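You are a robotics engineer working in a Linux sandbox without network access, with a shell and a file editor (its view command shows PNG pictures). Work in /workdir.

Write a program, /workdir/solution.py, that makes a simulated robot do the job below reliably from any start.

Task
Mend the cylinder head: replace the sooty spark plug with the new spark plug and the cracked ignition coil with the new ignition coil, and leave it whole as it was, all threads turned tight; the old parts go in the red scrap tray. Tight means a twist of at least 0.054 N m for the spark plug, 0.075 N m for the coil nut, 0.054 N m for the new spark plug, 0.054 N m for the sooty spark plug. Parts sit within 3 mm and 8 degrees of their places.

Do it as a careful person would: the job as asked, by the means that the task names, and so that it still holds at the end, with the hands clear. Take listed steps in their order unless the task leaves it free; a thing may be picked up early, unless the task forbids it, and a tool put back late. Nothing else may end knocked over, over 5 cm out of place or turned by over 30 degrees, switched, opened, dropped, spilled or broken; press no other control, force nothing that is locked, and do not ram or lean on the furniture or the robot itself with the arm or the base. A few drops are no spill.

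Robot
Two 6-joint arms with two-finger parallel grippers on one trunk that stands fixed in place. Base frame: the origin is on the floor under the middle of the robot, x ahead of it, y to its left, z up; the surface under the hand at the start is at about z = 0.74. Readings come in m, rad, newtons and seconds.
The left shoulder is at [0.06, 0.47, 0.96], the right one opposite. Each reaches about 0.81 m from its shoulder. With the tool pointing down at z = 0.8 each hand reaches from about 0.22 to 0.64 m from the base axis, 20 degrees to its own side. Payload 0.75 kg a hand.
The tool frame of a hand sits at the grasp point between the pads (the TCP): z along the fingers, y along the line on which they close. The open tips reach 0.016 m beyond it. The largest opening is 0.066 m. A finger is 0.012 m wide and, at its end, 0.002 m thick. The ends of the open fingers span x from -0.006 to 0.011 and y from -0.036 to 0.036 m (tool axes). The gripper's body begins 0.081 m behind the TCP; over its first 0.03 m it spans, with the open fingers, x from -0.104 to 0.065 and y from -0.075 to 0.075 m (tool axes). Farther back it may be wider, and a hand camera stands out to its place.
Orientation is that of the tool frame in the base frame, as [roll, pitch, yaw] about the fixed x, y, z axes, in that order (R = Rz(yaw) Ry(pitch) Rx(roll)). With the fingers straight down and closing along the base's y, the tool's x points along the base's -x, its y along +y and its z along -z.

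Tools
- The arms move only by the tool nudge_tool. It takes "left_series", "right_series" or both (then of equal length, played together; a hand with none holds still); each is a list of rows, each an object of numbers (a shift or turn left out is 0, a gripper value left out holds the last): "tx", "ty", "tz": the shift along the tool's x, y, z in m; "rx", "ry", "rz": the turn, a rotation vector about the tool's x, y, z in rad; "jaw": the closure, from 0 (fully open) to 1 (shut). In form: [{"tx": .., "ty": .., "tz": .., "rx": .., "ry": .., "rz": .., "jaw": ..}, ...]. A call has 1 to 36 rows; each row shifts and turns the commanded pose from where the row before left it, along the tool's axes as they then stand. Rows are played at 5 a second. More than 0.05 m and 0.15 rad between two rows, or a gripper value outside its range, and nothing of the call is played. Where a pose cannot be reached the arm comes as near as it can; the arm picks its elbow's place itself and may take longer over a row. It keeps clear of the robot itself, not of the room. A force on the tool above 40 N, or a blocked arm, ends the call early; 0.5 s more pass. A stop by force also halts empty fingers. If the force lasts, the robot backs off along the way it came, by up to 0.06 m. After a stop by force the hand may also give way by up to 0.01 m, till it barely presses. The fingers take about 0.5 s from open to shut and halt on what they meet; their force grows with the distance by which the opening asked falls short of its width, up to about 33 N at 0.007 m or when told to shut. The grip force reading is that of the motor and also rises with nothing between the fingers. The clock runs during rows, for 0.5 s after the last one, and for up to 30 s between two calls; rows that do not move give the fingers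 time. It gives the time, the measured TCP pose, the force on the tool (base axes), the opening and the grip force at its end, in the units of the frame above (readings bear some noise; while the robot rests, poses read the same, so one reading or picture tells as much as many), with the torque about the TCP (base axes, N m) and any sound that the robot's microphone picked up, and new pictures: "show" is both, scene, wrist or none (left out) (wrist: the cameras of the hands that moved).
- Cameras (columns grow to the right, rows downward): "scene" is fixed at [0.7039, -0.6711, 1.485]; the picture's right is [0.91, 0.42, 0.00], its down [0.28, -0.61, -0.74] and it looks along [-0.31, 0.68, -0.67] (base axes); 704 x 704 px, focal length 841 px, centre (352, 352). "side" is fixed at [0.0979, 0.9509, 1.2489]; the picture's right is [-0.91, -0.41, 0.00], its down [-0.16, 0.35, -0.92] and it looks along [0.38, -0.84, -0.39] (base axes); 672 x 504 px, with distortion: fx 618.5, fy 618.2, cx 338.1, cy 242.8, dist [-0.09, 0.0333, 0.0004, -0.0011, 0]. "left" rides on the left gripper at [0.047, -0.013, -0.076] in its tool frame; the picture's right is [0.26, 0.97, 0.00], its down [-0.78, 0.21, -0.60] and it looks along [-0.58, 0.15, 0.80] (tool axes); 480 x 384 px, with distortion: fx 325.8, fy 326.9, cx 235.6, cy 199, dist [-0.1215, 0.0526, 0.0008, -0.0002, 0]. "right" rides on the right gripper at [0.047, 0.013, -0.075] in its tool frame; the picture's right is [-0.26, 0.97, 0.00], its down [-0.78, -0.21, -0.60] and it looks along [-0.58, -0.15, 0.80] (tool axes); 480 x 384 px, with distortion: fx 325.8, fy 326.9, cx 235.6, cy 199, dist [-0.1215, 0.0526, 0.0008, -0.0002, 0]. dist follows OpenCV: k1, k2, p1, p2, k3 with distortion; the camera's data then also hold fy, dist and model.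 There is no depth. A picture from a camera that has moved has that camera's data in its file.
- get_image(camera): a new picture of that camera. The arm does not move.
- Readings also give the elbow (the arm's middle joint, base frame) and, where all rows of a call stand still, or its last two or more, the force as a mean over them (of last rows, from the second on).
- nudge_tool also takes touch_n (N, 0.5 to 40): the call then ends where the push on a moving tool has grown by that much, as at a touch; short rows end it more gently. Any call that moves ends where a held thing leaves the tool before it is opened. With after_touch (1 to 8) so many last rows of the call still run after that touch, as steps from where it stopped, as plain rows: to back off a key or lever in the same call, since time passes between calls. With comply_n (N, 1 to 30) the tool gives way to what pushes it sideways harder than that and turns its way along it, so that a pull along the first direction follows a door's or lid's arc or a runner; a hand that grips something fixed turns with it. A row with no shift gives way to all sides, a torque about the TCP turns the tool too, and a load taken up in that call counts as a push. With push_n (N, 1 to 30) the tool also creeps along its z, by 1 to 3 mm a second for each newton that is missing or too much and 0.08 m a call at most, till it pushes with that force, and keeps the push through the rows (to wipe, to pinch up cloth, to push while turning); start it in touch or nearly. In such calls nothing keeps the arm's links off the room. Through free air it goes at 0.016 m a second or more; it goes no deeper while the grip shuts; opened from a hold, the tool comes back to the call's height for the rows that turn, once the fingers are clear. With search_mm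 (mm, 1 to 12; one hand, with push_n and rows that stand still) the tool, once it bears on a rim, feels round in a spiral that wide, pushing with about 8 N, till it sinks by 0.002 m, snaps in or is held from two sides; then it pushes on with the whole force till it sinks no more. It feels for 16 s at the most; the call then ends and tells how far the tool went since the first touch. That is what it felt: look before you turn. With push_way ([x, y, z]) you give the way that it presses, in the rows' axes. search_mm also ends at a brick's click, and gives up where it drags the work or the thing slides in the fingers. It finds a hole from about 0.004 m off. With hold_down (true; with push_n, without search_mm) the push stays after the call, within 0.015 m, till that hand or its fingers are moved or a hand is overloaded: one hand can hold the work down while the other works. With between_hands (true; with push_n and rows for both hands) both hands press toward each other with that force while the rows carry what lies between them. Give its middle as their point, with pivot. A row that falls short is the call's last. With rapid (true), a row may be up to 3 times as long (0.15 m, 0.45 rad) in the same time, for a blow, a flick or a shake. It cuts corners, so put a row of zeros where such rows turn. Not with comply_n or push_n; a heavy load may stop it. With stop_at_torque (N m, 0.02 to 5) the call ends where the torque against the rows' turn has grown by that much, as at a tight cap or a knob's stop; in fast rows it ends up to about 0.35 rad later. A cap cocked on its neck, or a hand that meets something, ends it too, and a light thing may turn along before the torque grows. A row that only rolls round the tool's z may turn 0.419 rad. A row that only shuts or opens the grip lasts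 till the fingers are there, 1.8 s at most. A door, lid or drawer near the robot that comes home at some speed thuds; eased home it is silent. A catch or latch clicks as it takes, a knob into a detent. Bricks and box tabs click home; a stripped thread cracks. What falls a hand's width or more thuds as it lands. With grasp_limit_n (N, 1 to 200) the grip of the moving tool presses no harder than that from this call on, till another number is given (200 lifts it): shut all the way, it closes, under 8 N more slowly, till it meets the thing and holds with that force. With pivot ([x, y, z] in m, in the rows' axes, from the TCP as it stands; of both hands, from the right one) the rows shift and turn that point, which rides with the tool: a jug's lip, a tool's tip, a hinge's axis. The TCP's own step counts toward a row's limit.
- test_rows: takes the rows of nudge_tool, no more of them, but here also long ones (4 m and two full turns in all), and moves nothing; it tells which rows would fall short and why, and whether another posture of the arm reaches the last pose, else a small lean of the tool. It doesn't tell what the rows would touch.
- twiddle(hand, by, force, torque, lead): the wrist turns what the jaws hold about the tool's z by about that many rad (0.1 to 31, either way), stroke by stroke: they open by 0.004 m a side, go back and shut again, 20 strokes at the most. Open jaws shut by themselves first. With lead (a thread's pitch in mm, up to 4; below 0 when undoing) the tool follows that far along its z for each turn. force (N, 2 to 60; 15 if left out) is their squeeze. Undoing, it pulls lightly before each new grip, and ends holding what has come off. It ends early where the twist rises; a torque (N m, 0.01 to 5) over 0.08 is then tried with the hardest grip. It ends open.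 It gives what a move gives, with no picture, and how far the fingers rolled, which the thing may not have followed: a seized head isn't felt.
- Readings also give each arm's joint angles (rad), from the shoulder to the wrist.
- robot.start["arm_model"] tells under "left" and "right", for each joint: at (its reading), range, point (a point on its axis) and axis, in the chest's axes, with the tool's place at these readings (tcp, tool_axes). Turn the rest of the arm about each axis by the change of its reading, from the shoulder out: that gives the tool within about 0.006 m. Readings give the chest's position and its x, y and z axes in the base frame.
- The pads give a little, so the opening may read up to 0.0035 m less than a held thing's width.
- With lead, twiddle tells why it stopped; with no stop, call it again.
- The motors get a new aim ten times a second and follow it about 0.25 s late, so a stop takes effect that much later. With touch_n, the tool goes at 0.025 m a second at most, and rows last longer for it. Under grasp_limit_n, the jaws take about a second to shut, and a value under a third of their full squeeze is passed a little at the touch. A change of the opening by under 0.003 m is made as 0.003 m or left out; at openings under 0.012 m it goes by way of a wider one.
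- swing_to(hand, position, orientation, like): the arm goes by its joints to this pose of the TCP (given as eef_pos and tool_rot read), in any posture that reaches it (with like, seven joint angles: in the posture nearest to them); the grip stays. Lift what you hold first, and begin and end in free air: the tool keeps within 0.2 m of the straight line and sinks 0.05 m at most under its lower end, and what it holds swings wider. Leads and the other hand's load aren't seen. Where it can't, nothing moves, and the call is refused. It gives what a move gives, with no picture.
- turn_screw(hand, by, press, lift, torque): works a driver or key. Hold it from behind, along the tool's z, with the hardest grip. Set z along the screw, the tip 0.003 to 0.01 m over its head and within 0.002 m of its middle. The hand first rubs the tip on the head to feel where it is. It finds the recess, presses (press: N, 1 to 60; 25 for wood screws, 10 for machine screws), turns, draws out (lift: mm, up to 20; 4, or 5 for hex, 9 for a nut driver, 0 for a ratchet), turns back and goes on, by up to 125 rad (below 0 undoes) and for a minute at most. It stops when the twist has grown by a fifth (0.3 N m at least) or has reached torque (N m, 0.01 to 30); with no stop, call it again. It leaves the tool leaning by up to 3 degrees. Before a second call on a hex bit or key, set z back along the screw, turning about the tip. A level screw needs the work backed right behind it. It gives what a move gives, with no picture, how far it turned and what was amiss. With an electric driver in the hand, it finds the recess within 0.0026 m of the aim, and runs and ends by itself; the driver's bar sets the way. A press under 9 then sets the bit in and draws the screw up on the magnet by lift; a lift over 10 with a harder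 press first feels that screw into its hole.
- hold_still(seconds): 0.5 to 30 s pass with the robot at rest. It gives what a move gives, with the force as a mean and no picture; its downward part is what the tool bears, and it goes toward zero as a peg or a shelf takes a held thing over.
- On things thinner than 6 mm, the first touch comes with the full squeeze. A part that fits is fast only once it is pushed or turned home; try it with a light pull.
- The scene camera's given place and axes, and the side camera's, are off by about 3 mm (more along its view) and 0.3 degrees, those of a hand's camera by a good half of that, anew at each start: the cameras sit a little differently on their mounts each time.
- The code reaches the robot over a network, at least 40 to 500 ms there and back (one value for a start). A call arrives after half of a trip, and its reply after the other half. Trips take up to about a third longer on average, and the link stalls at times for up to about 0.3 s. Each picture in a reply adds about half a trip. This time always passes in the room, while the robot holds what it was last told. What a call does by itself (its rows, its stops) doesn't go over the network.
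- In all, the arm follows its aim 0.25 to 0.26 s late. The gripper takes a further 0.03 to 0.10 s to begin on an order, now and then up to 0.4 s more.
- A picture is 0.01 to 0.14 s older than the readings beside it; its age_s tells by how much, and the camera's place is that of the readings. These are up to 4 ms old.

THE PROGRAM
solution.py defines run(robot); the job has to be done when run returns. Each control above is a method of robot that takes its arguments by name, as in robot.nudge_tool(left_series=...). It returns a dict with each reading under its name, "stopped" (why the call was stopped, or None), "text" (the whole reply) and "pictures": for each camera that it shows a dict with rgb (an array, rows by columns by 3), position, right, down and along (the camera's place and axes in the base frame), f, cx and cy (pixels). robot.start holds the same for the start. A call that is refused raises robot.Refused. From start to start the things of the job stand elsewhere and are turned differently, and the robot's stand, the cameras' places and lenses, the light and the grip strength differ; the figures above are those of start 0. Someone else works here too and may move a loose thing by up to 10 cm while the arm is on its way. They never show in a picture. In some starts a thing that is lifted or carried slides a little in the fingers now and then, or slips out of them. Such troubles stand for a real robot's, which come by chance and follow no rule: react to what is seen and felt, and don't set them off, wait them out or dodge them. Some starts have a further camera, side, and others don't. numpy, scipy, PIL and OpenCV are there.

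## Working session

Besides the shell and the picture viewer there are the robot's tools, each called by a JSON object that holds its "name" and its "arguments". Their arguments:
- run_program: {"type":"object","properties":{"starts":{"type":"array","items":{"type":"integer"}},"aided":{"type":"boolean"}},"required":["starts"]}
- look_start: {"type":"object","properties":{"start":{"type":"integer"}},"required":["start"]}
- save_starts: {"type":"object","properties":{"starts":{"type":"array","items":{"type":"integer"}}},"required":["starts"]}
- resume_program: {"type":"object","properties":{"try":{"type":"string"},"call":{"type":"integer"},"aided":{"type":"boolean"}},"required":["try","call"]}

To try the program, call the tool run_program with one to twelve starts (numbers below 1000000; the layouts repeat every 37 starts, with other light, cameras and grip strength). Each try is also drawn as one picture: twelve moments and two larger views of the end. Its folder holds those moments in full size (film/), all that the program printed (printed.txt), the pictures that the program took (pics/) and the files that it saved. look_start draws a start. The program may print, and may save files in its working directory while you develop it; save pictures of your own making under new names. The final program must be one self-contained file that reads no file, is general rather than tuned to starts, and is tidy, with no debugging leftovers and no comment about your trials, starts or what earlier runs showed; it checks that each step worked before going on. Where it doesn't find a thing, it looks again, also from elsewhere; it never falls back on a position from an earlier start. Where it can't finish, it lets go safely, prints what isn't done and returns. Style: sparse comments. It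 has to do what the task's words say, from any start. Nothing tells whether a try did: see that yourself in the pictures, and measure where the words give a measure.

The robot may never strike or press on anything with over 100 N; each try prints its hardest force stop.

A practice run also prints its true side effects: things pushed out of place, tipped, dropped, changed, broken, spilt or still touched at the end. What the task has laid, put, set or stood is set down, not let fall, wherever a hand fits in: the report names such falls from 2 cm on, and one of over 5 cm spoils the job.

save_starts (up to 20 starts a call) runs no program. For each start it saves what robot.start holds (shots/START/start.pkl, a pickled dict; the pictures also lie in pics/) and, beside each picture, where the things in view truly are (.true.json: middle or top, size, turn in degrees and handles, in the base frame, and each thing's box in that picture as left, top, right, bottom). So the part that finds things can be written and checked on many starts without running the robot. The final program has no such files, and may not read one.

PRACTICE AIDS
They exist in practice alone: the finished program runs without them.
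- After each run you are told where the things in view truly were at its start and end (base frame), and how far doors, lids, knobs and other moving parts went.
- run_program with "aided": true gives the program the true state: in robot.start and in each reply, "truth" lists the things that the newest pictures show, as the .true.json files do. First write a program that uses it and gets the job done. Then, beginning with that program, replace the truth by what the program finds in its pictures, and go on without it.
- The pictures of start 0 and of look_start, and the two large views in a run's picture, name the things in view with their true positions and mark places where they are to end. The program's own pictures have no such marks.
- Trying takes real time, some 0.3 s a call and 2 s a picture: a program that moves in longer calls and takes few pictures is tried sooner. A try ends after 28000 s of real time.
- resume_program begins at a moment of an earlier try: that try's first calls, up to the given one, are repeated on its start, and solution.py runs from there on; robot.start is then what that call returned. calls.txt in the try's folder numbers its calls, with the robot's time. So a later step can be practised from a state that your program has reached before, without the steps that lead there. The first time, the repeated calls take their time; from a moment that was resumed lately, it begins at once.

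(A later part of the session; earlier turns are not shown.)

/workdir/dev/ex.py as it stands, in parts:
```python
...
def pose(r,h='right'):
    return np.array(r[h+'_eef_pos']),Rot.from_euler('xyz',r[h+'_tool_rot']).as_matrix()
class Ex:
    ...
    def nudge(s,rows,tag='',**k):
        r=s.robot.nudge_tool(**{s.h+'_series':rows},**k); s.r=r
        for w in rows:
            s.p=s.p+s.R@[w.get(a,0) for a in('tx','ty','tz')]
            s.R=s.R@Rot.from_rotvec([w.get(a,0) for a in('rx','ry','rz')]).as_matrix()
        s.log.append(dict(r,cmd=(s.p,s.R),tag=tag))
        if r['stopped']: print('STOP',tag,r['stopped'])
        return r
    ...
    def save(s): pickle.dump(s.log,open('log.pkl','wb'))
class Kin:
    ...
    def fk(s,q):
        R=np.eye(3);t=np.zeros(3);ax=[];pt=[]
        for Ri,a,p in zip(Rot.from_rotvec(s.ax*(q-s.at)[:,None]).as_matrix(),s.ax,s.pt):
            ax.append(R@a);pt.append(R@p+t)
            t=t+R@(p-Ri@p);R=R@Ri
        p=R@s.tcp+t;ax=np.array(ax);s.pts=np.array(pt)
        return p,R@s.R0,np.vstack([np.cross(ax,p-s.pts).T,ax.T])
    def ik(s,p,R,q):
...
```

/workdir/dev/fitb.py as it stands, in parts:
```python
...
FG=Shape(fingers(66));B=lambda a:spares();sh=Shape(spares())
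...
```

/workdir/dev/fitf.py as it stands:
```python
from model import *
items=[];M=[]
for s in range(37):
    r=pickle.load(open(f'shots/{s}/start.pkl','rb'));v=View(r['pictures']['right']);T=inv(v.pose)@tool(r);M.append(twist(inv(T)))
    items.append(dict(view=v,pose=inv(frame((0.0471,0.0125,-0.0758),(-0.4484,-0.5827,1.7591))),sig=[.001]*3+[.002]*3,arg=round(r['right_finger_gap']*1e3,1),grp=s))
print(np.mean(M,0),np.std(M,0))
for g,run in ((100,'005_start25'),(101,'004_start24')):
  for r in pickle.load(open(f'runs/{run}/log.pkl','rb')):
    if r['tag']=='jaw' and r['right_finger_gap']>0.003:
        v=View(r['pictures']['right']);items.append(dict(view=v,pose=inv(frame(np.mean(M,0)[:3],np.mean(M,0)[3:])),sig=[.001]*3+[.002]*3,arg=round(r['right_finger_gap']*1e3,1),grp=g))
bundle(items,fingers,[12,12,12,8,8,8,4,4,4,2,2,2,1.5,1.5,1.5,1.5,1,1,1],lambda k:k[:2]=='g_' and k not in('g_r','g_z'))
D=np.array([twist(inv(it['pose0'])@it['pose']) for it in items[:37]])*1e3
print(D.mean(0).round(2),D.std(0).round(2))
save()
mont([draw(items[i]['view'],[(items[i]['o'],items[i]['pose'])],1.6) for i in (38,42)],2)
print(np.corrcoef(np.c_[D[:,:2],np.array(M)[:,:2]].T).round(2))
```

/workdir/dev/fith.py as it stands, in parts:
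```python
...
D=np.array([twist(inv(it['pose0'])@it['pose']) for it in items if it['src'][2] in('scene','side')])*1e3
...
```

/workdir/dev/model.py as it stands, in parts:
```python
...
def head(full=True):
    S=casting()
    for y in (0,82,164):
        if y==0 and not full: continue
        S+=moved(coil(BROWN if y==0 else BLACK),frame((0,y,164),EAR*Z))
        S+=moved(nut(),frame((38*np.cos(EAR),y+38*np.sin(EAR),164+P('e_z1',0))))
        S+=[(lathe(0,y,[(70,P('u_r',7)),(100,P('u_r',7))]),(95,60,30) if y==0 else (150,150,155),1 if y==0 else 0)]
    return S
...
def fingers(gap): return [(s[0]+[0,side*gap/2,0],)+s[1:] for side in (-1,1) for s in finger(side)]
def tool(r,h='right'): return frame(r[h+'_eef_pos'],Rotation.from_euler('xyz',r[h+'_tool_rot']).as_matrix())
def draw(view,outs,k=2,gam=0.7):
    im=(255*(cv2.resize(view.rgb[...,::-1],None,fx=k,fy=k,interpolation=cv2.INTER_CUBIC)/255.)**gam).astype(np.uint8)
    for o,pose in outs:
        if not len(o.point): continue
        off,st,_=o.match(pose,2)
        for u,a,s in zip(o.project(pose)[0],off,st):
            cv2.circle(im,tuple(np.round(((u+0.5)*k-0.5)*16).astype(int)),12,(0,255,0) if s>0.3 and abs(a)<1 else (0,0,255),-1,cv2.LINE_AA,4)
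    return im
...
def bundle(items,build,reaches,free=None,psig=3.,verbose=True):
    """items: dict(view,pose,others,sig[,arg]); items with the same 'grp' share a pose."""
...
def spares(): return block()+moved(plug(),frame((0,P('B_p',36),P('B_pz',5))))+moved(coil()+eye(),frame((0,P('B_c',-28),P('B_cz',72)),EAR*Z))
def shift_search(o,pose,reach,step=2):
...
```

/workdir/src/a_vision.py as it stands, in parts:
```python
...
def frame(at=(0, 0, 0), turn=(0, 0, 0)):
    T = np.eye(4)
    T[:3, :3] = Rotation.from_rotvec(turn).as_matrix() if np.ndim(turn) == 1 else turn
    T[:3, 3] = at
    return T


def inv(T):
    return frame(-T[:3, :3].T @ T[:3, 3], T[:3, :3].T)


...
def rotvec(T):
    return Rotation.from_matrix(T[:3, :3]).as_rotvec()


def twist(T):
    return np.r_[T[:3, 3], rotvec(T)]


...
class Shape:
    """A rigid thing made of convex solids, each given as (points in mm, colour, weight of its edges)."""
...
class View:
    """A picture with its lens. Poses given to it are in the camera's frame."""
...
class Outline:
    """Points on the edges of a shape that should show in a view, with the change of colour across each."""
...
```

View /workdir/dev/m.png

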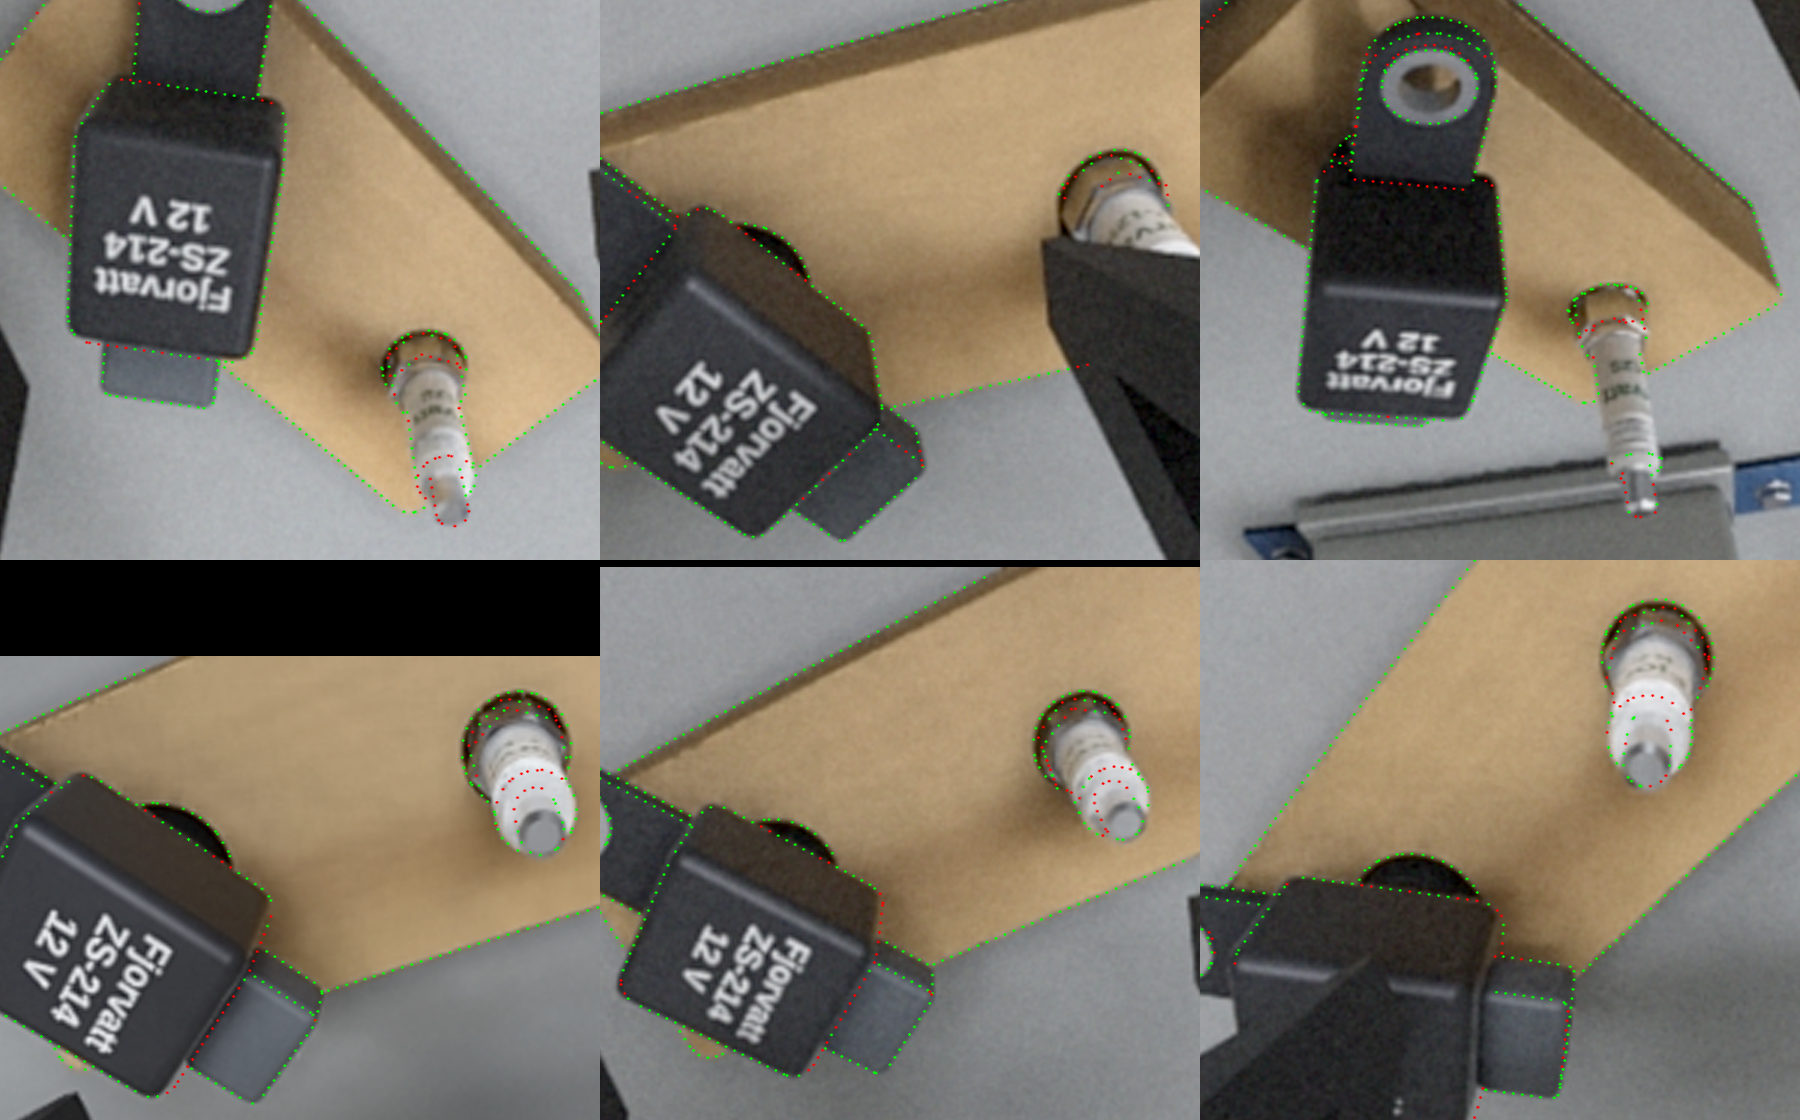

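```bash
cd /workdir
cat > dev/errm.py <<'E'
from model import *
from ex import Kin
from scipy.optimize import least_squares
np.set_printoptions(precision=1,suppress=True,linewidth=170)
L=pickle.load(open('runs/005_start25/log.pkl','rb'));K=Kin(L[0]);FG=Shape(fingers(66))
NOM=inv(frame((0.0471,0.0125,-0.0758),(-0.4484,-0.5827,1.7591)))
its=[dict(view=View(r['pictures']['right']),pose=NOM,sig=[.002]*3+[.003]*3,arg=round(r['right_finger_gap']*1e3,1),grp=0) for r in L if r['tag']=='jaw' and r['right_finger_gap']>0.01]
bundle(its,fingers,[10,8,4,2,2,1.5,1,1],lambda k:False,verbose=False);M=its[0]['pose'];print('mount',twist(inv(NOM)@M)*1e3)
W=frame((0.383,-0.137,0.74));D=[]
for it in pickle.load(open('dev/hitems.pkl','rb')):
    if it['src'][1] is not None: D.append((it['src'][1],W@inv(it['pose'])@M))
print('err',np.array([np.r_[T[:3,3]-tool(L[i])[:3,3],rotvec(T@inv(tool(L[i])))] for i,T in D])[::3]*1e3)
def pred(x,r):
    q=K.q(r);p,R,J=K.fk(q);p2,R2,_=K.fk(q+x[:6]);T=tool(r)
    return frame(x[6:9])@frame(T[:3,3]+p2-p,R2@R.T@T[:3,:3])@frame(x[9:12],x[12:15])
def res(x): return np.concatenate([twist(inv(pred(x,L[i]))@T)*[1,1,1,.15,.15,.15] for i,T in D]+[x*[.01,.01,.01,.01,.01,.01,.1,.1,.1,.1,.1,.1,.1,.1,.1]])
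o=least_squares(res,np.zeros(15));print('fit',o.x*1e3);R=o.fun[:-15].reshape(-1,6)/[1,1,1,.15,.15,.15]*1e3;print(R.std(0))
its=[dict(view=View(r['pictures']['right']),pose=M@inv(pred(o.x,r))@W,sig=[.02]*3+[.1]*3,others=[(FG,M)],r=r) for r in L if r['tag']=='fr' and r['pictures']]
bundle(its,lambda a:head(),[6,4,3,2,2,1.5,1.5,1.5],lambda k:False,verbose=False)
E=[];Q=[]
for it in its:
    T=W@inv(it['pose'])@M;A=pred(o.x,it['r']);e=np.r_[T[:3,3]-A[:3,3],rotvec(T@inv(A))];E.append(e);Q.append(K.q(it['r']))
E=np.array(E)*1e3;print('local',E.mean(0),E.std(0));J=K.fk(Q[0])[2];dq=np.linalg.solve(J,E.T).T;print('joint',dq.std(0))
S=np.sign(np.diff(Q,axis=0));print([np.polyfit(S[:,j],dq[1:,j],1)[0].round(1).item() for j in range(6)])
E
python3 dev/errm.py
```

```text
mount [ -2.   -0.1  -1.2   3.8 -10.5 -11.6]
err [[ -1.    4.2   2.6 -23.8 -43.7  17.3]
 [ -0.2   3.7   1.3 -22.5 -40.9  15.2]
 [ -0.    1.8   1.6 -28.6 -39.2  32.6]
 [ -1.2   3.    2.4 -20.7 -45.   30.6]
 [ -2.    2.6   3.  -21.4 -40.9  41.4]
 [  0.   -1.8   3.  -14.7 -27.6  41.7]
 [  1.4  -2.1   3.4 -16.8 -27.4  32.3]
 [ -1.2   0.2   3.3 -22.7 -35.1  35.4]
 [  1.7   3.2   1.5 -37.3 -32.5  24.4]]
fit [ 15.1   2.5   7.4 -39.3 -11.8  -7.8   0.8   1.3   1.1   2.5   1.1  -4.6   3.6 -10.6  -0.1]
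[0.2 0.3 0.4 1.6 1.5 1.2]
local [-0.2  0.2  0.2 -1.7  0.8 -1.2] [0.1 0.1 0.2 0.7 0.8 0.6]
joint [0.5 0.5 1.  0.8 1.1 1.1]
[0.1, -0.1, -0.1, 0.1, -0.4, 0.2]
```

```bash
cd /workdir; cat > solution.py <<'E'
import sys; sys.path.insert(0,'/workdir/dev')
from ex import *
def run(robot):
    T={t['name']:np.array(t['centre']) for t in robot.start['truth'] if 'centre' in t}
    P=T['cylinder head']*[1,1,0]-[.022,.082,0]
    l=Ex(robot,'left'); l.go((0.25,0.42,1.08),E(0,0,-30))
    e=Ex(robot);K=Kin(robot.start)
    def go(p,R,**k):
        q=K.ik(np.array(p),R,K.q(e.r))
        if q is None or q[2]<0.35: print('skip',p); return
        r=e.go(p,R,**k)
        if 'out of reach' in r['text']: print('reach',p); e.p,e.R=pose(r)
    go(P+(-0.04,0,1.0),E(),still=2,show='wrist',tag='head')
    for a in (-90,-45,0,45,90,125): go(P+(-0.02,0,0.95),E(0,0,a),still=2,show='wrist',tag='head')
    go(P+(-0.02,0,0.95),E(0,0,60))
    for dx,dy,z,rx,ry,rz in [(-0.02,0,0.95,0,20,20),(-0.06,0.01,0.95,0,-15,20),(-0.03,-0.03,0.95,15,0,40),(-0.03,0.03,0.95,-15,0,40),(-0.031,-0.022,0.925,0,0,35)]:
        go(P+(dx,dy,z),E(rx,ry,rz),still=2,show='wrist',tag='head')
    go(P+(-0.05,-0.05,0.97),E(0,0,0))
    go((0.42,-0.5,0.95),E(0,0,-20),still=2,show='wrist',tag='jaw')
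    for j in (0.2,0.4,0.6,0.75,0.5,0.0):
        e.nudge([{'jaw':j}]+[{}]*4,show='wrist',tag='jaw')
    e.save()
E
```

```text
(no output)
```

{"name": "run_program", "arguments": {"starts": [1,5,7,10,11,22], "aided": true}}

```text
start 1: the program ran to its end; ended at 53 s after 22 calls; force stops 0; side effects: none; picture: runs/006_start1/film.png
truly, at the start (base frame, m): cylinder head middle [0.405, -0.055, 0.814], turned -90.0 degrees; spark plug middle [0.383, 0.027, 0.834], turned -90.0 degrees; ignition coil middle [0.378, 0.024, 0.871], turned -90.0 degrees; coil nut middle [0.352, 0.005, 0.886], turned -90.0 degrees; spark plug middle [0.383, -0.055, 0.834], turned -90.0 degrees; ignition coil middle [0.378, -0.058, 0.871], turned -90.0 degrees; coil nut middle [0.352, -0.077, 0.886], turned -90.0 degrees; new spark plug middle [0.437, -0.315, 0.781], turned -124.0 degrees; new ignition coil middle [0.396, -0.367, 0.778], turned -124.0 degrees; coil nut middle [0.352, -0.159, 0.886], turned -90.0 degrees; sooty spark plug middle [0.383, -0.137, 0.834], turned -90.0 degrees; cracked ignition coil middle [0.378, -0.14, 0.871], turned -90.0 degrees; red scrap tray top [0.34, 0.225, 0.744], turned -90.0 degrees; red scrap tray middle [0.34, 0.225, 0.755], turned -90.0 degrees; spares block middle [0.417, -0.344, 0.754], turned -124.0 degrees; leaflet middle [0.618, 0.12, 0.873], turned -89.0 degrees
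truly, at the end (base frame, m): cylinder head middle [0.405, -0.055, 0.814], turned -90.0 degrees; spark plug middle [0.383, 0.027, 0.834], turned -90.0 degrees; ignition coil middle [0.378, 0.024, 0.871], turned -90.0 degrees; coil nut middle [0.352, 0.005, 0.886], turned -90.0 degrees; spark plug middle [0.383, -0.055, 0.834], turned -90.0 degrees; ignition coil middle [0.378, -0.058, 0.871], turned -90.0 degrees; coil nut middle [0.352, -0.077, 0.886], turned -90.0 degrees; new spark plug middle [0.437, -0.315, 0.781], turned -124.0 degrees; new ignition coil middle [0.396, -0.367, 0.778], turned -124.0 degrees; coil nut middle [0.352, -0.159, 0.886], turned -90.0 degrees; sooty spark plug middle [0.383, -0.137, 0.834], turned -90.0 degrees; cracked ignition coil middle [0.378, -0.14, 0.871], turned -90.0 degrees; red scrap tray top [0.34, 0.225, 0.744], turned -90.0 degrees; spares block middle [0.417, -0.344, 0.754], turned -124.0 degrees; red scrap tray middle [0.34, 0.225, 0.755], turned -90.0 degrees

start 5: the program ran to its end; ended at 50 s after 22 calls; force stops 0; side effects: none; picture: runs/006_start5/film.png
truly, at the start (base frame, m): cylinder head middle [0.405, -0.055, 0.814], turned -90.0 degrees; spark plug middle [0.383, 0.027, 0.834], turned -90.0 degrees; ignition coil middle [0.378, 0.024, 0.871], turned -90.0 degrees; coil nut middle [0.352, 0.005, 0.886], turned -90.0 degrees; spark plug middle [0.383, -0.055, 0.834], turned -90.0 degrees; ignition coil middle [0.378, -0.058, 0.871], turned -90.0 degrees; coil nut middle [0.352, -0.077, 0.886], turned -90.0 degrees; new spark plug middle [0.415, -0.229, 0.781], turned -83.0 degrees; new ignition coil middle [0.418, -0.295, 0.778], turned -83.0 degrees; coil nut middle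 [0.352, -0.159, 0.886], turned -90.0 degrees; sooty spark plug middle [0.383, -0.137, 0.834], turned -90.0 degrees; cracked ignition coil middle [0.378, -0.14, 0.871], turned -90.0 degrees; red scrap tray top [0.34, 0.225, 0.744], turned -90.0 degrees; spares block middle [0.419, -0.264, 0.754], turned -83.0 degrees; red scrap tray middle [0.34, 0.225, 0.755], turned -90.0 degrees
truly, at the end (base frame, m): cylinder head middle [0.405, -0.055, 0.814], turned -90.0 degrees; spark plug middle [0.383, 0.027, 0.834], turned -90.0 degrees; ignition coil middle [0.378, 0.024, 0.871], turned -90.0 degrees; coil nut middle [0.352, 0.005, 0.886], turned -90.0 degrees; spark plug middle [0.383, -0.055, 0.834], turned -90.0 degrees; ignition coil middle [0.378, -0.058, 0.871], turned -90.0 degrees; coil nut middle [0.352, -0.077, 0.886], turned -90.0 degrees; new spark plug middle [0.415, -0.229, 0.781], turned -83.0 degrees; new ignition coil middle [0.418, -0.295, 0.778], turned -83.0 degrees; coil nut middle [0.352, -0.159, 0.886], turned -90.0 degrees; sooty spark plug middle [0.383, -0.137, 0.834], turned -90.0 degrees; cracked ignition coil middle [0.378, -0.14, 0.871], turned -90.0 degrees; red scrap tray top [0.34, 0.225, 0.744], turned -90.0 degrees; spares block middle [0.419, -0.264, 0.754], turned -83.0 degrees; red scrap tray middle [0.34, 0.225, 0.755], turned -90.0 degrees

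start 7: the program ran to its end; ended at 52 s after 22 calls; force stops 0; side effects: none; picture: runs/006_start7/film.png
truly, at the start (base frame, m): cylinder head middle [0.405, -0.055, 0.814], turned -90.0 degrees; spark plug middle [0.383, 0.027, 0.834], turned -90.0 degrees; ignition coil middle [0.378, 0.024, 0.871], turned -90.0 degrees; coil nut middle [0.352, 0.005, 0.886], turned -90.0 degrees; spark plug middle [0.383, -0.055, 0.834], turned -90.0 degrees; ignition coil middle [0.378, -0.058, 0.871], turned -90.0 degrees; coil nut middle [0.352, -0.077, 0.886], turned -90.0 degrees; new spark plug middle [0.473, -0.294, 0.781], turned -123.0 degrees; new ignition coil middle [0.433, -0.348, 0.778], turned -123.0 degrees; coil nut middle [0.352, -0.159, 0.886], turned -90.0 degrees; sooty spark plug middle [0.383, -0.137, 0.834], turned -90.0 degrees; cracked ignition coil middle [0.378, -0.14, 0.871], turned -90.0 degrees; red scrap tray top [0.34, 0.225, 0.744], turned -90.0 degrees; red scrap tray middle [0.34, 0.225, 0.755], turned -90.0 degrees; spares block middle [0.454, -0.325, 0.754], turned -123.0 degrees
truly, at the end (base frame, m): cylinder head middle [0.405, -0.055, 0.814], turned -90.0 degrees; spark plug middle [0.383, 0.027, 0.834], turned -90.0 degrees; ignition coil middle [0.378, 0.024, 0.871], turned -90.0 degrees; coil nut middle [0.352, 0.005, 0.886], turned -90.0 degrees; spark plug middle [0.383, -0.055, 0.834], turned -90.0 degrees; ignition coil middle [0.378, -0.058, 0.871], turned -90.0 degrees; coil nut middle [0.352, -0.077, 0.886], turned -90.0 degrees; new spark plug middle [0.473, -0.294, 0.781], turned -123.0 degrees; new ignition coil middle [0.433, -0.348, 0.778], turned -123.0 degrees; coil nut middle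 [0.352, -0.159, 0.886], turned -90.0 degrees; sooty spark plug middle [0.383, -0.137, 0.834], turned -90.0 degrees; cracked ignition coil middle [0.378, -0.14, 0.871], turned -90.0 degrees; red scrap tray top [0.34, 0.225, 0.744], turned -90.0 degrees; spares block middle [0.454, -0.325, 0.754], turned -123.0 degrees; red scrap tray middle [0.34, 0.225, 0.755], turned -90.0 degrees

start 10: the program ran to its end; ended at 58 s after 22 calls; force stops 0; side effects: none; picture: runs/006_start10/film.png
truly, at the start (base frame, m): cylinder head middle [0.405, -0.155, 0.814], turned -90.0 degrees; spark plug middle [0.383, -0.073, 0.834], turned -90.0 degrees; ignition coil middle [0.378, -0.076, 0.871], turned -90.0 degrees; coil nut middle [0.352, -0.095, 0.886], turned -90.0 degrees; spark plug middle [0.383, -0.155, 0.834], turned -90.0 degrees; ignition coil middle [0.378, -0.158, 0.871], turned -90.0 degrees; coil nut middle [0.352, -0.177, 0.886], turned -90.0 degrees; new spark plug middle [0.394, -0.34, 0.781], turned -114.0 degrees; new ignition coil middle [0.362, -0.399, 0.778], turned -114.0 degrees; coil nut middle [0.352, -0.259, 0.886], turned -90.0 degrees; sooty spark plug middle [0.383, -0.237, 0.834], turned -90.0 degrees; cracked ignition coil middle [0.378, -0.24, 0.871], turned -90.0 degrees; red scrap tray top [0.34, 0.125, 0.744], turned -90.0 degrees; red scrap tray middle [0.34, 0.125, 0.755], turned -90.0 degrees; spares block middle [0.379, -0.372, 0.754], turned -114.0 degrees; leaflet middle [0.637, 0.187, 0.873], turned -80.0 degrees
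truly, at the end (base frame, m): cylinder head middle [0.405, -0.155, 0.814], turned -90.0 degrees; spark plug middle [0.383, -0.073, 0.834], turned -90.0 degrees; ignition coil middle [0.378, -0.076, 0.871], turned -90.0 degrees; coil nut middle [0.352, -0.095, 0.886], turned -90.0 degrees; spark plug middle [0.383, -0.155, 0.834], turned -90.0 degrees; ignition coil middle [0.378, -0.158, 0.871], turned -90.0 degrees; coil nut middle [0.352, -0.177, 0.886], turned -90.0 degrees; new spark plug middle [0.394, -0.34, 0.781], turned -114.0 degrees; new ignition coil middle [0.362, -0.399, 0.778], turned -114.0 degrees; coil nut middle [0.352, -0.259, 0.886], turned -90.0 degrees; sooty spark plug middle [0.383, -0.237, 0.834], turned -90.0 degrees; cracked ignition coil middle [0.378, -0.24, 0.871], turned -90.0 degrees; red scrap tray top [0.34, 0.125, 0.744], turned -90.0 degrees; spares block middle [0.379, -0.372, 0.754], turned -114.0 degrees

start 11: the program ran to its end; ended at 56 s after 22 calls; force stops 0; side effects: none; picture: runs/006_start11/film.png
truly, at the start (base frame, m): cylinder head middle [0.405, -0.105, 0.814], turned -90.0 degrees; spark plug middle [0.383, -0.023, 0.834], turned -90.0 degrees; ignition coil middle [0.378, -0.026, 0.871], turned -90.0 degrees; coil nut middle [0.352, -0.045, 0.886], turned -90.0 degrees; spark plug middle [0.383, -0.105, 0.834], turned -90.0 degrees; ignition coil middle [0.378, -0.108, 0.871], turned -90.0 degrees; coil nut middle [0.352, -0.127, 0.886], turned -90.0 degrees; new spark plug middle [0.399, -0.345, 0.781], turned -55.0 degrees; new ignition coil middle [0.433, -0.403, 0.778], turned -55.0 degrees; coil nut middle [0.352, -0.209, 0.886], turned -90.0 degrees; sooty spark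 plug middle [0.383, -0.187, 0.834], turned -90.0 degrees; cracked ignition coil middle [0.378, -0.19, 0.871], turned -90.0 degrees; red scrap tray top [0.34, 0.175, 0.744], turned -90.0 degrees; red scrap tray middle [0.34, 0.175, 0.755], turned -90.0 degrees; leaflet middle [0.592, 0.243, 0.873], turned -83.0 degrees; spares block middle [0.42, -0.375, 0.754], turned -55.0 degrees
truly, at the end (base frame, m): cylinder head middle [0.405, -0.105, 0.814], turned -90.0 degrees; spark plug middle [0.383, -0.023, 0.834], turned -90.0 degrees; ignition coil middle [0.378, -0.026, 0.871], turned -90.0 degrees; coil nut middle [0.352, -0.045, 0.886], turned -90.0 degrees; spark plug middle [0.383, -0.105, 0.834], turned -90.0 degrees; ignition coil middle [0.378, -0.108, 0.871], turned -90.0 degrees; coil nut middle [0.352, -0.127, 0.886], turned -90.0 degrees; new spark plug middle [0.399, -0.345, 0.781], turned -55.0 degrees; new ignition coil middle [0.433, -0.403, 0.778], turned -55.0 degrees; coil nut middle [0.352, -0.209, 0.886], turned -90.0 degrees; sooty spark plug middle [0.383, -0.187, 0.834], turned -90.0 degrees; cracked ignition coil middle [0.378, -0.19, 0.871], turned -90.0 degrees; red scrap tray top [0.34, 0.175, 0.744], turned -90.0 degrees; spares block middle [0.42, -0.375, 0.754], turned -55.0 degrees; red scrap tray middle [0.34, 0.175, 0.755], turned -90.0 degrees

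start 22: the program ran to its end; ended at 50 s after 22 calls; force stops 0; side effects: none; picture: runs/006_start22/film.png
truly, at the start (base frame, m): cylinder head middle [0.405, -0.105, 0.814], turned -90.0 degrees; spark plug middle [0.383, -0.023, 0.834], turned -90.0 degrees; ignition coil middle [0.378, -0.026, 0.871], turned -90.0 degrees; coil nut middle [0.352, -0.045, 0.886], turned -90.0 degrees; spark plug middle [0.383, -0.105, 0.834], turned -90.0 degrees; ignition coil middle [0.378, -0.108, 0.871], turned -90.0 degrees; coil nut middle [0.352, -0.127, 0.886], turned -90.0 degrees; new spark plug middle [0.329, -0.334, 0.781], turned -69.0 degrees; new ignition coil middle [0.349, -0.398, 0.778], turned -69.0 degrees; coil nut middle [0.352, -0.209, 0.886], turned -90.0 degrees; sooty spark plug middle [0.383, -0.187, 0.834], turned -90.0 degrees; cracked ignition coil middle [0.378, -0.19, 0.871], turned -90.0 degrees; red scrap tray top [0.34, 0.175, 0.744], turned -90.0 degrees; spares block middle [0.342, -0.368, 0.754], turned -69.0 degrees; red scrap tray middle [0.34, 0.175, 0.755], turned -90.0 degrees; leaflet middle [0.599, 0.184, 0.873], turned -74.0 degrees
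truly, at the end (base frame, m): cylinder head middle [0.405, -0.105, 0.814], turned -90.0 degrees; spark plug middle [0.383, -0.023, 0.834], turned -90.0 degrees; ignition coil middle [0.378, -0.026, 0.871], turned -90.0 degrees; coil nut middle [0.352, -0.045, 0.886], turned -90.0 degrees; spark plug middle [0.383, -0.105, 0.834], turned -90.0 degrees; ignition coil middle [0.378, -0.108, 0.871], turned -90.0 degrees; coil nut middle [0.352, -0.127, 0.886], turned -90.0 degrees; new spark plug middle [0.329, -0.334, 0.781], turned -69.0 degrees; new ignition coil middle [0.349, -0.398, 0.778], turned -69.0 degrees; coil nut middle [0.352, -0.209, 0.886], turned -90.0 degrees; sooty spark plug middle [0.383, -0.187, 0.834], turned -90.0 degrees; cracked ignition coil middle [0.378, -0.19, 0.871], turned -90.0 degrees; red scrap tray top [0.34, 0.175, 0.744], turned -90.0 degrees; spares block middle [0.342, -0.368, 0.754], turned -69.0 degrees; red scrap tray middle [0.34, 0.175, 0.755], turned -90.0 degrees
```

```bash
cd /workdir
cat > dev/cal.py <<'E'
from model import *
from ex import Kin
from scipy.optimize import least_squares
np.set_printoptions(precision=1,suppress=True,linewidth=170)
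FG=Shape(fingers(66));sh=Shape(head())
NOM=inv(frame((0.0471,0.0125,-0.0758),(-0.4484,-0.5827,1.7591)))
runs=['006_start%d'%s for s in(1,5,7,10,11,22)]
LL={n:pickle.load(open(f'runs/{n}/log.pkl','rb')) for n in runs+['005_start25']}
WW={n:frame(np.array([t for t in L[0]['truth'] if t['name']=='cylinder head'][0]['centre'])-[.022,.082,.074]) for n,L in LL.items()}
if not os.path.exists('dev/c2.pkl'):
    items=pickle.load(open('dev/hitems.pkl','rb'))
    for n in runs:
        for i,r in enumerate(LL[n]):
            if r['tag']=='head':
                v=View(r['pictures']['right']);pose=inv(v.pose)@WW[n];ot=[(FG,NOM)]
                p2,q=shift_search(Outline(v,sh,pose,ot),pose,50)
                it=dict(src=(f'runs/{n}/log.pkl',i,'right'),pose=p2,sig=[.02]*3+[.1]*3,view=v,others=ot)
                bundle([it],lambda a:head(),[10,8,6,4,3,2],lambda k:False,verbose=False);items.append(it)
else: items=pickle.load(open('dev/c2.pkl','rb'))
cache={}
for it in items:
    f,i,c=it['src']
    if f not in cache: cache[f]=pickle.load(open(f,'rb'))
    r=it['r']=cache[f] if i is None else cache[f][i];v=it['view']=View(r['pictures'][c])
    it['others']=[(FG,inv(v.pose)@tool(r,c))] if c in('left','right') else []
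st=bundle(items,lambda a:head(),[3,2,2,1.5,1.5,1.5,1.5],lambda k:k[:2] not in('g_','m_','j_','B_','y_'))
pickle.dump([{k:it[k] for k in('src','pose','pose0','sig','q')} for it in items],open('dev/c2.pkl','wb'));save()
out={}
for n,L in LL.items():
    K=Kin(L[0]);D=[it for it in items if n in it['src'][0] and it['q']>0.55]
    def pred(x,r):
        q=K.q(r);p,R,J=K.fk(q);p2,R2,_=K.fk(q+x[:6]);T=tool(r)
        return frame(x[6:9])@frame(T[:3,3]+p2-p,R2@R.T@T[:3,:3])@frame(x[9:12],x[12:15])
    def res(x): return np.concatenate([twist(inv(pred(x,it['r']))@WW[n]@inv(it['pose'])@NOM)*[1,1,1,.15,.15,.15] for it in D]+[x*[.005,.005,.005,.005,.005,.005,.03,.03,.03,.03,.03,.1,.01,.01,.1]])
    o=least_squares(res,np.zeros(15));R=o.fun[:-15].reshape(-1,6)/[1,1,1,.15,.15,.15]*1e3;print(n,len(D),o.x*1e3,R.std(0))
    its=[dict(view=View(r['pictures']['right']),pose=NOM,sig=[.002]*3+[.001]*3,arg=round(r['right_finger_gap']*1e3,1),grp=0) for r in L if r['tag']=='jaw' and r['right_finger_gap']>0.01]
    bundle(its,fingers,[10,8,4,2,2,1.5,1,1],lambda k:False,verbose=False);print('     fingers',twist(inv(its[0]['pose'])@NOM)*1e3)
    out[n]=NOM@inv(frame(o.x[9:12],o.x[12:15]))
pickle.dump(out,open('dev/he.pkl','wb'))
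E
time python3 dev/cal.py
```

```text
deck=68.2 d_y0=-52.7 d_x0=-48.6 d_x1=95.0 d_r=7.8 d_z0=45.8 l_x0=-51.2 l_x1=96.8 l_y0=-59.5 l_z=9.2 f_x0=28.7 f_x1=91.0 f_y0=-52.1 f_r=2.2 f_z=72.7 v_r=7.8 v_z=113.5 v_x0=39.0 v_x1=85.4 v_y0=-43.4 t_y=105.2 t_w=17.9 t_x=-80.1 t_z=3.5 t_bx=-67.8 t_br=5.3 t_bz=8.3 o_x=4.5 w_r=6.7? w_z=73.1? o_r=7.6 o_z=74.1 o_a=25.9 s_x=33.8 s_r=4.2 s_z=77.6 s_a=0.7? p_fr=12.0 p_fz=74.3 p_r0=7.7 p_r1=8.0 st_r=3.0? h_h=13.8 h_w=19.2 h_r=10.4 h_x=-48.8 h_z=33.2 q_x=63.6 q_y=180.9 q_r=20.1 q_z=120.2 c_a=17.7 c_b=15.1 c_h=28.1 c_f=3.0 e_z0=-27.0 e_z1=-23.1 e_r=10.0 k_x=31.2 k_b=9.6 k_z0=-17.9 k_z1=-7.6 b_z=-66.0 b_r0=11.2 b_r1=10.0 n_fr=8.2 n_fz=1.1 n_r=7.2 n_h=9.8 n_a=-11.0 u_r=7.4 n_br=4.5
q 0.80 0.82 0.82 0.78 0.78 0.69 0.80 0.80 0.78 0.75 0.75 0.74 0.74 0.69 0.71 0.71 0.68 0.63 0.69 0.73 0.76 0.80 0.78 0.70 0.74 0.69 0.73 0.74 0.71 0.76 0.72 0.78 0.74 0.80 0.76 0.72 0.79 0.81 0.77 0.82 0.80 0.72 0.78 0.80 0.72 0.78 0.77 0.78 0.78 0.72 0.73 0.70 0.78 0.78 0.75 0.75 0.72 0.78 0.75 0.73 0.73 0.70 0.73 0.70 0.74 0.72 0.72 0.82 0.74 0.77 0.76 0.77 0.77 0.72 0.80 0.72 0.81 0.78 0.73 0.77 0.71 0.73 0.77 0.75 0.77 0.70 0.77 0.72 0.78 0.77 0.79 0.82 0.72 0.77 0.78 0.78 0.75 0.68 0.77 0.75 0.78 0.79 0.82 0.82 0.72 0.80 0.79 0.81 0.74 0.70 0.83 0.75 0.80 0.81 0.82
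006_start1 36 [ -62.6 -260.6 -612.6    4.6  868.4  -73.    70.1  140.6 -341.5    2.6    4.1  -69.9    3.2   -8.2   -0.2] [ 22.6  22.6  10.2  31.7  18.5 107.2]
     fingers [-1.   0.3  1.8 -2.9  1.7  2.2]
006_start5 12 [  8.5   1.6   6.4 -20.1 -15.7  29.6  -0.5   0.9   2.5  -0.4  -1.3  -1.9  -1.3   0.5   0.1] [0.1 0.2 0.2 1.1 0.9 1.9]
     fingers [-0.9 -1.3 -1.6  0.2  2.3  1.5]
006_start7 12 [ 25.5   7.1  -0.1 -80.8 -18.3  76.3  -3.5   3.9   0.7   0.   -0.7  -2.5   0.7  -1.4   0.2] [0.3 0.3 0.4 1.6 1.6 1.9]
     fingers [-0.4 -0.6 -1.9  1.4  0.4  2.1]
006_start10 12 [-2.4  3.1  0.1 11.5 -7.  16.8 -0.5 -0.6  2.1 -1.1  0.2  0.1 -0.6 -1.   0. ] [0.2 0.2 0.2 1.8 1.1 1.7]
     fingers [-1.5  0.1  0.3  0.7  0.9  4.8]
006_start11 12 [  4.1   4.4   2.  -14.4  -5.  -53.2  -0.4   1.    2.    2.9   1.   -4.   -2.1  -1.5  -0.1] [0.2 0.2 0.2 1.2 0.7 1.1]
     fingers [ 2.4  1.  -3.7 -0.7  0.9 -0.4]
006_start22 12 [-9.7  2.4  3.8 33.6  0.2  0.1  1.3 -1.5  2.2  0.6 -2.2  0.3 -2.7 -5.8 -0. ] [0.2 0.2 0.2 1.2 1.  1.5]
     fingers [ 0.2 -2.2  0.5 -1.5 -2.5  1. ]
005_start25 27 [ 15.1   1.8   7.5 -40.2 -11.5   4.1   0.7   1.5   1.3   4.6   1.1  -3.4   0.1  -0.5   0. ] [0.2 0.3 0.4 1.9 1.5 1.6]
     fingers [ 2.1 -0.   1.3 -1.2  2.8  2.1]
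real	2m28.461s
user	3m53.515s
sys	0m6.463s
```

```bash
cd /workdir; cat > dev/cal2.py <<'E'
from model import *
from ex import Kin
np.set_printoptions(precision=1,suppress=True,linewidth=170)
NOM=inv(frame((0.0471,0.0125,-0.0758),(-0.4484,-0.5827,1.7591)))
he=pickle.load(open('dev/he.pkl','rb'));items=[]
for s in range(37):
    r=pickle.load(open(f'shots/{s}/start.pkl','rb'));items.append(dict(view=View(r['pictures']['right']),pose=NOM,sig=[.002]*3+[.003]*3,arg=round(r['right_finger_gap']*1e3,1),grp=s))
for g,s in enumerate((5,7,10,11,22)):
    n=f'006_start{s}';L=pickle.load(open(f'runs/{n}/log.pkl','rb'))
    items+=[dict(view=View(r['pictures']['right']),pose=he[n],sig=[.00005,.0001,.0003]+[.001]*3,arg=round(r['right_finger_gap']*1e3,1),grp=100+g) for r in L if r['tag']=='jaw']
    K=Kin(L[0]);qc=np.array([K.ik(*r['cmd'],K.q(r)) for r in L[:15]]);q=np.array([K.ik(tool(r)[:3,3],tool(r)[:3,:3],K.q(r)) for r in L[:15]])
    d=np.diff(qc,axis=0);e=(qc-q)[1:]*1e3;o=[]
    for j in range(6):
        m=abs(d[:,j])>0.025;c=np.polyfit(np.sign(d[m,j]),e[m,j],1);o.append(f'{c[0]:.1f}/{c[1]:.1f}({np.std(e[m,j]-np.polyval(c,np.sign(d[m,j]))):.1f})')
    print(s,*o)
bundle(items,fingers,[10,8,4,2,2,1.5,1.5,1.5,1,1,1],lambda k:k[:2]=='g_' and k not in('g_r','g_z'));save()
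print(np.mean([twist(inv(NOM)@it['pose']) for it in items[:37]],0)*1e3)
for it in items[37::7]: print(twist(inv(it['pose0'])@it['pose'])*1e3)
E
python3 dev/cal2.py
```

```text
5 1.7/-0.1(1.3) 8.1/-8.3(4.1) 2.8/4.0(2.7) 0.9/-0.1(2.2) 0.9/-0.7(3.6) 3.7/-1.8(3.1)
7 1.3/-1.3(1.2) 10.0/-6.2(3.9) 5.3/0.1(3.8) 2.7/-0.8(2.5) 4.6/0.1(5.5) 3.5/-0.3(3.1)
10 0.0/-2.6(2.3) 8.5/-6.4(1.7) 4.9/0.4(2.9) 2.0/4.7(2.3) 0.3/-2.0(2.5) 2.4/-2.4(3.9)
11 1.0/-1.6(0.9) 11.7/-7.3(1.6) 5.1/0.1(3.0) 1.9/-0.1(2.1) 2.4/1.2(2.7) 2.6/0.1(2.5)
22 1.5/-2.2(2.2) 10.8/-3.4(1.3) 8.0/-1.0(1.2) 1.6/5.5(1.7) 4.4/-0.4(2.8) 2.2/-1.9(3.8)
g_tz=15.6 g_tx=8.9 g_tn=-1.4 g_ty=-0.1 g_by=5.5 g_tt=2.2 g_tox=8.4 g_bx=24.6 g_bn=-21.4 g_ox=19.5 g_bt=26.4 g_cy0=7.3 g_cy1=25.1 g_cx=16.6 g_cz=-53.2 g_cr=12.4
q 0.90 0.84 0.92 0.95 0.86 0.86 0.91 0.96 0.91 0.95 0.90 0.90 0.44 0.58 0.94 0.86 0.98 0.83 0.91 0.96 0.80 0.73 0.99 0.94 0.94 0.75 0.94 0.81 0.90 0.95 0.90 0.92 0.90 0.92 0.95 0.81 0.74 0.91 0.98 0.96 0.90 0.85 0.91 0.90 0.95 0.99 0.96 0.89 0.85 0.88 0.95 0.91 1.00 0.95 0.90 0.88 0.90 0.91 0.99 0.97 0.93 0.87 0.82 0.91 0.99 0.98 0.97 0.98 0.91 0.85 0.98 0.98
[-0.1 -0.  -0.2 -1.4  1.1 -3.5]
[ 0.1  0.   0.1 -1.6 -0.8 -1.5]
[-0.  -0.1 -0.2 -1.  -0.6 -2. ]
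[-0.1  0.1  0.2 -1.3 -0.6 -4.8]
[ 0.1  0.   0.1 -1.2 -1.1  0.5]
[-0.  -0.1  0.2 -1.1 -1.5 -0.9]
```

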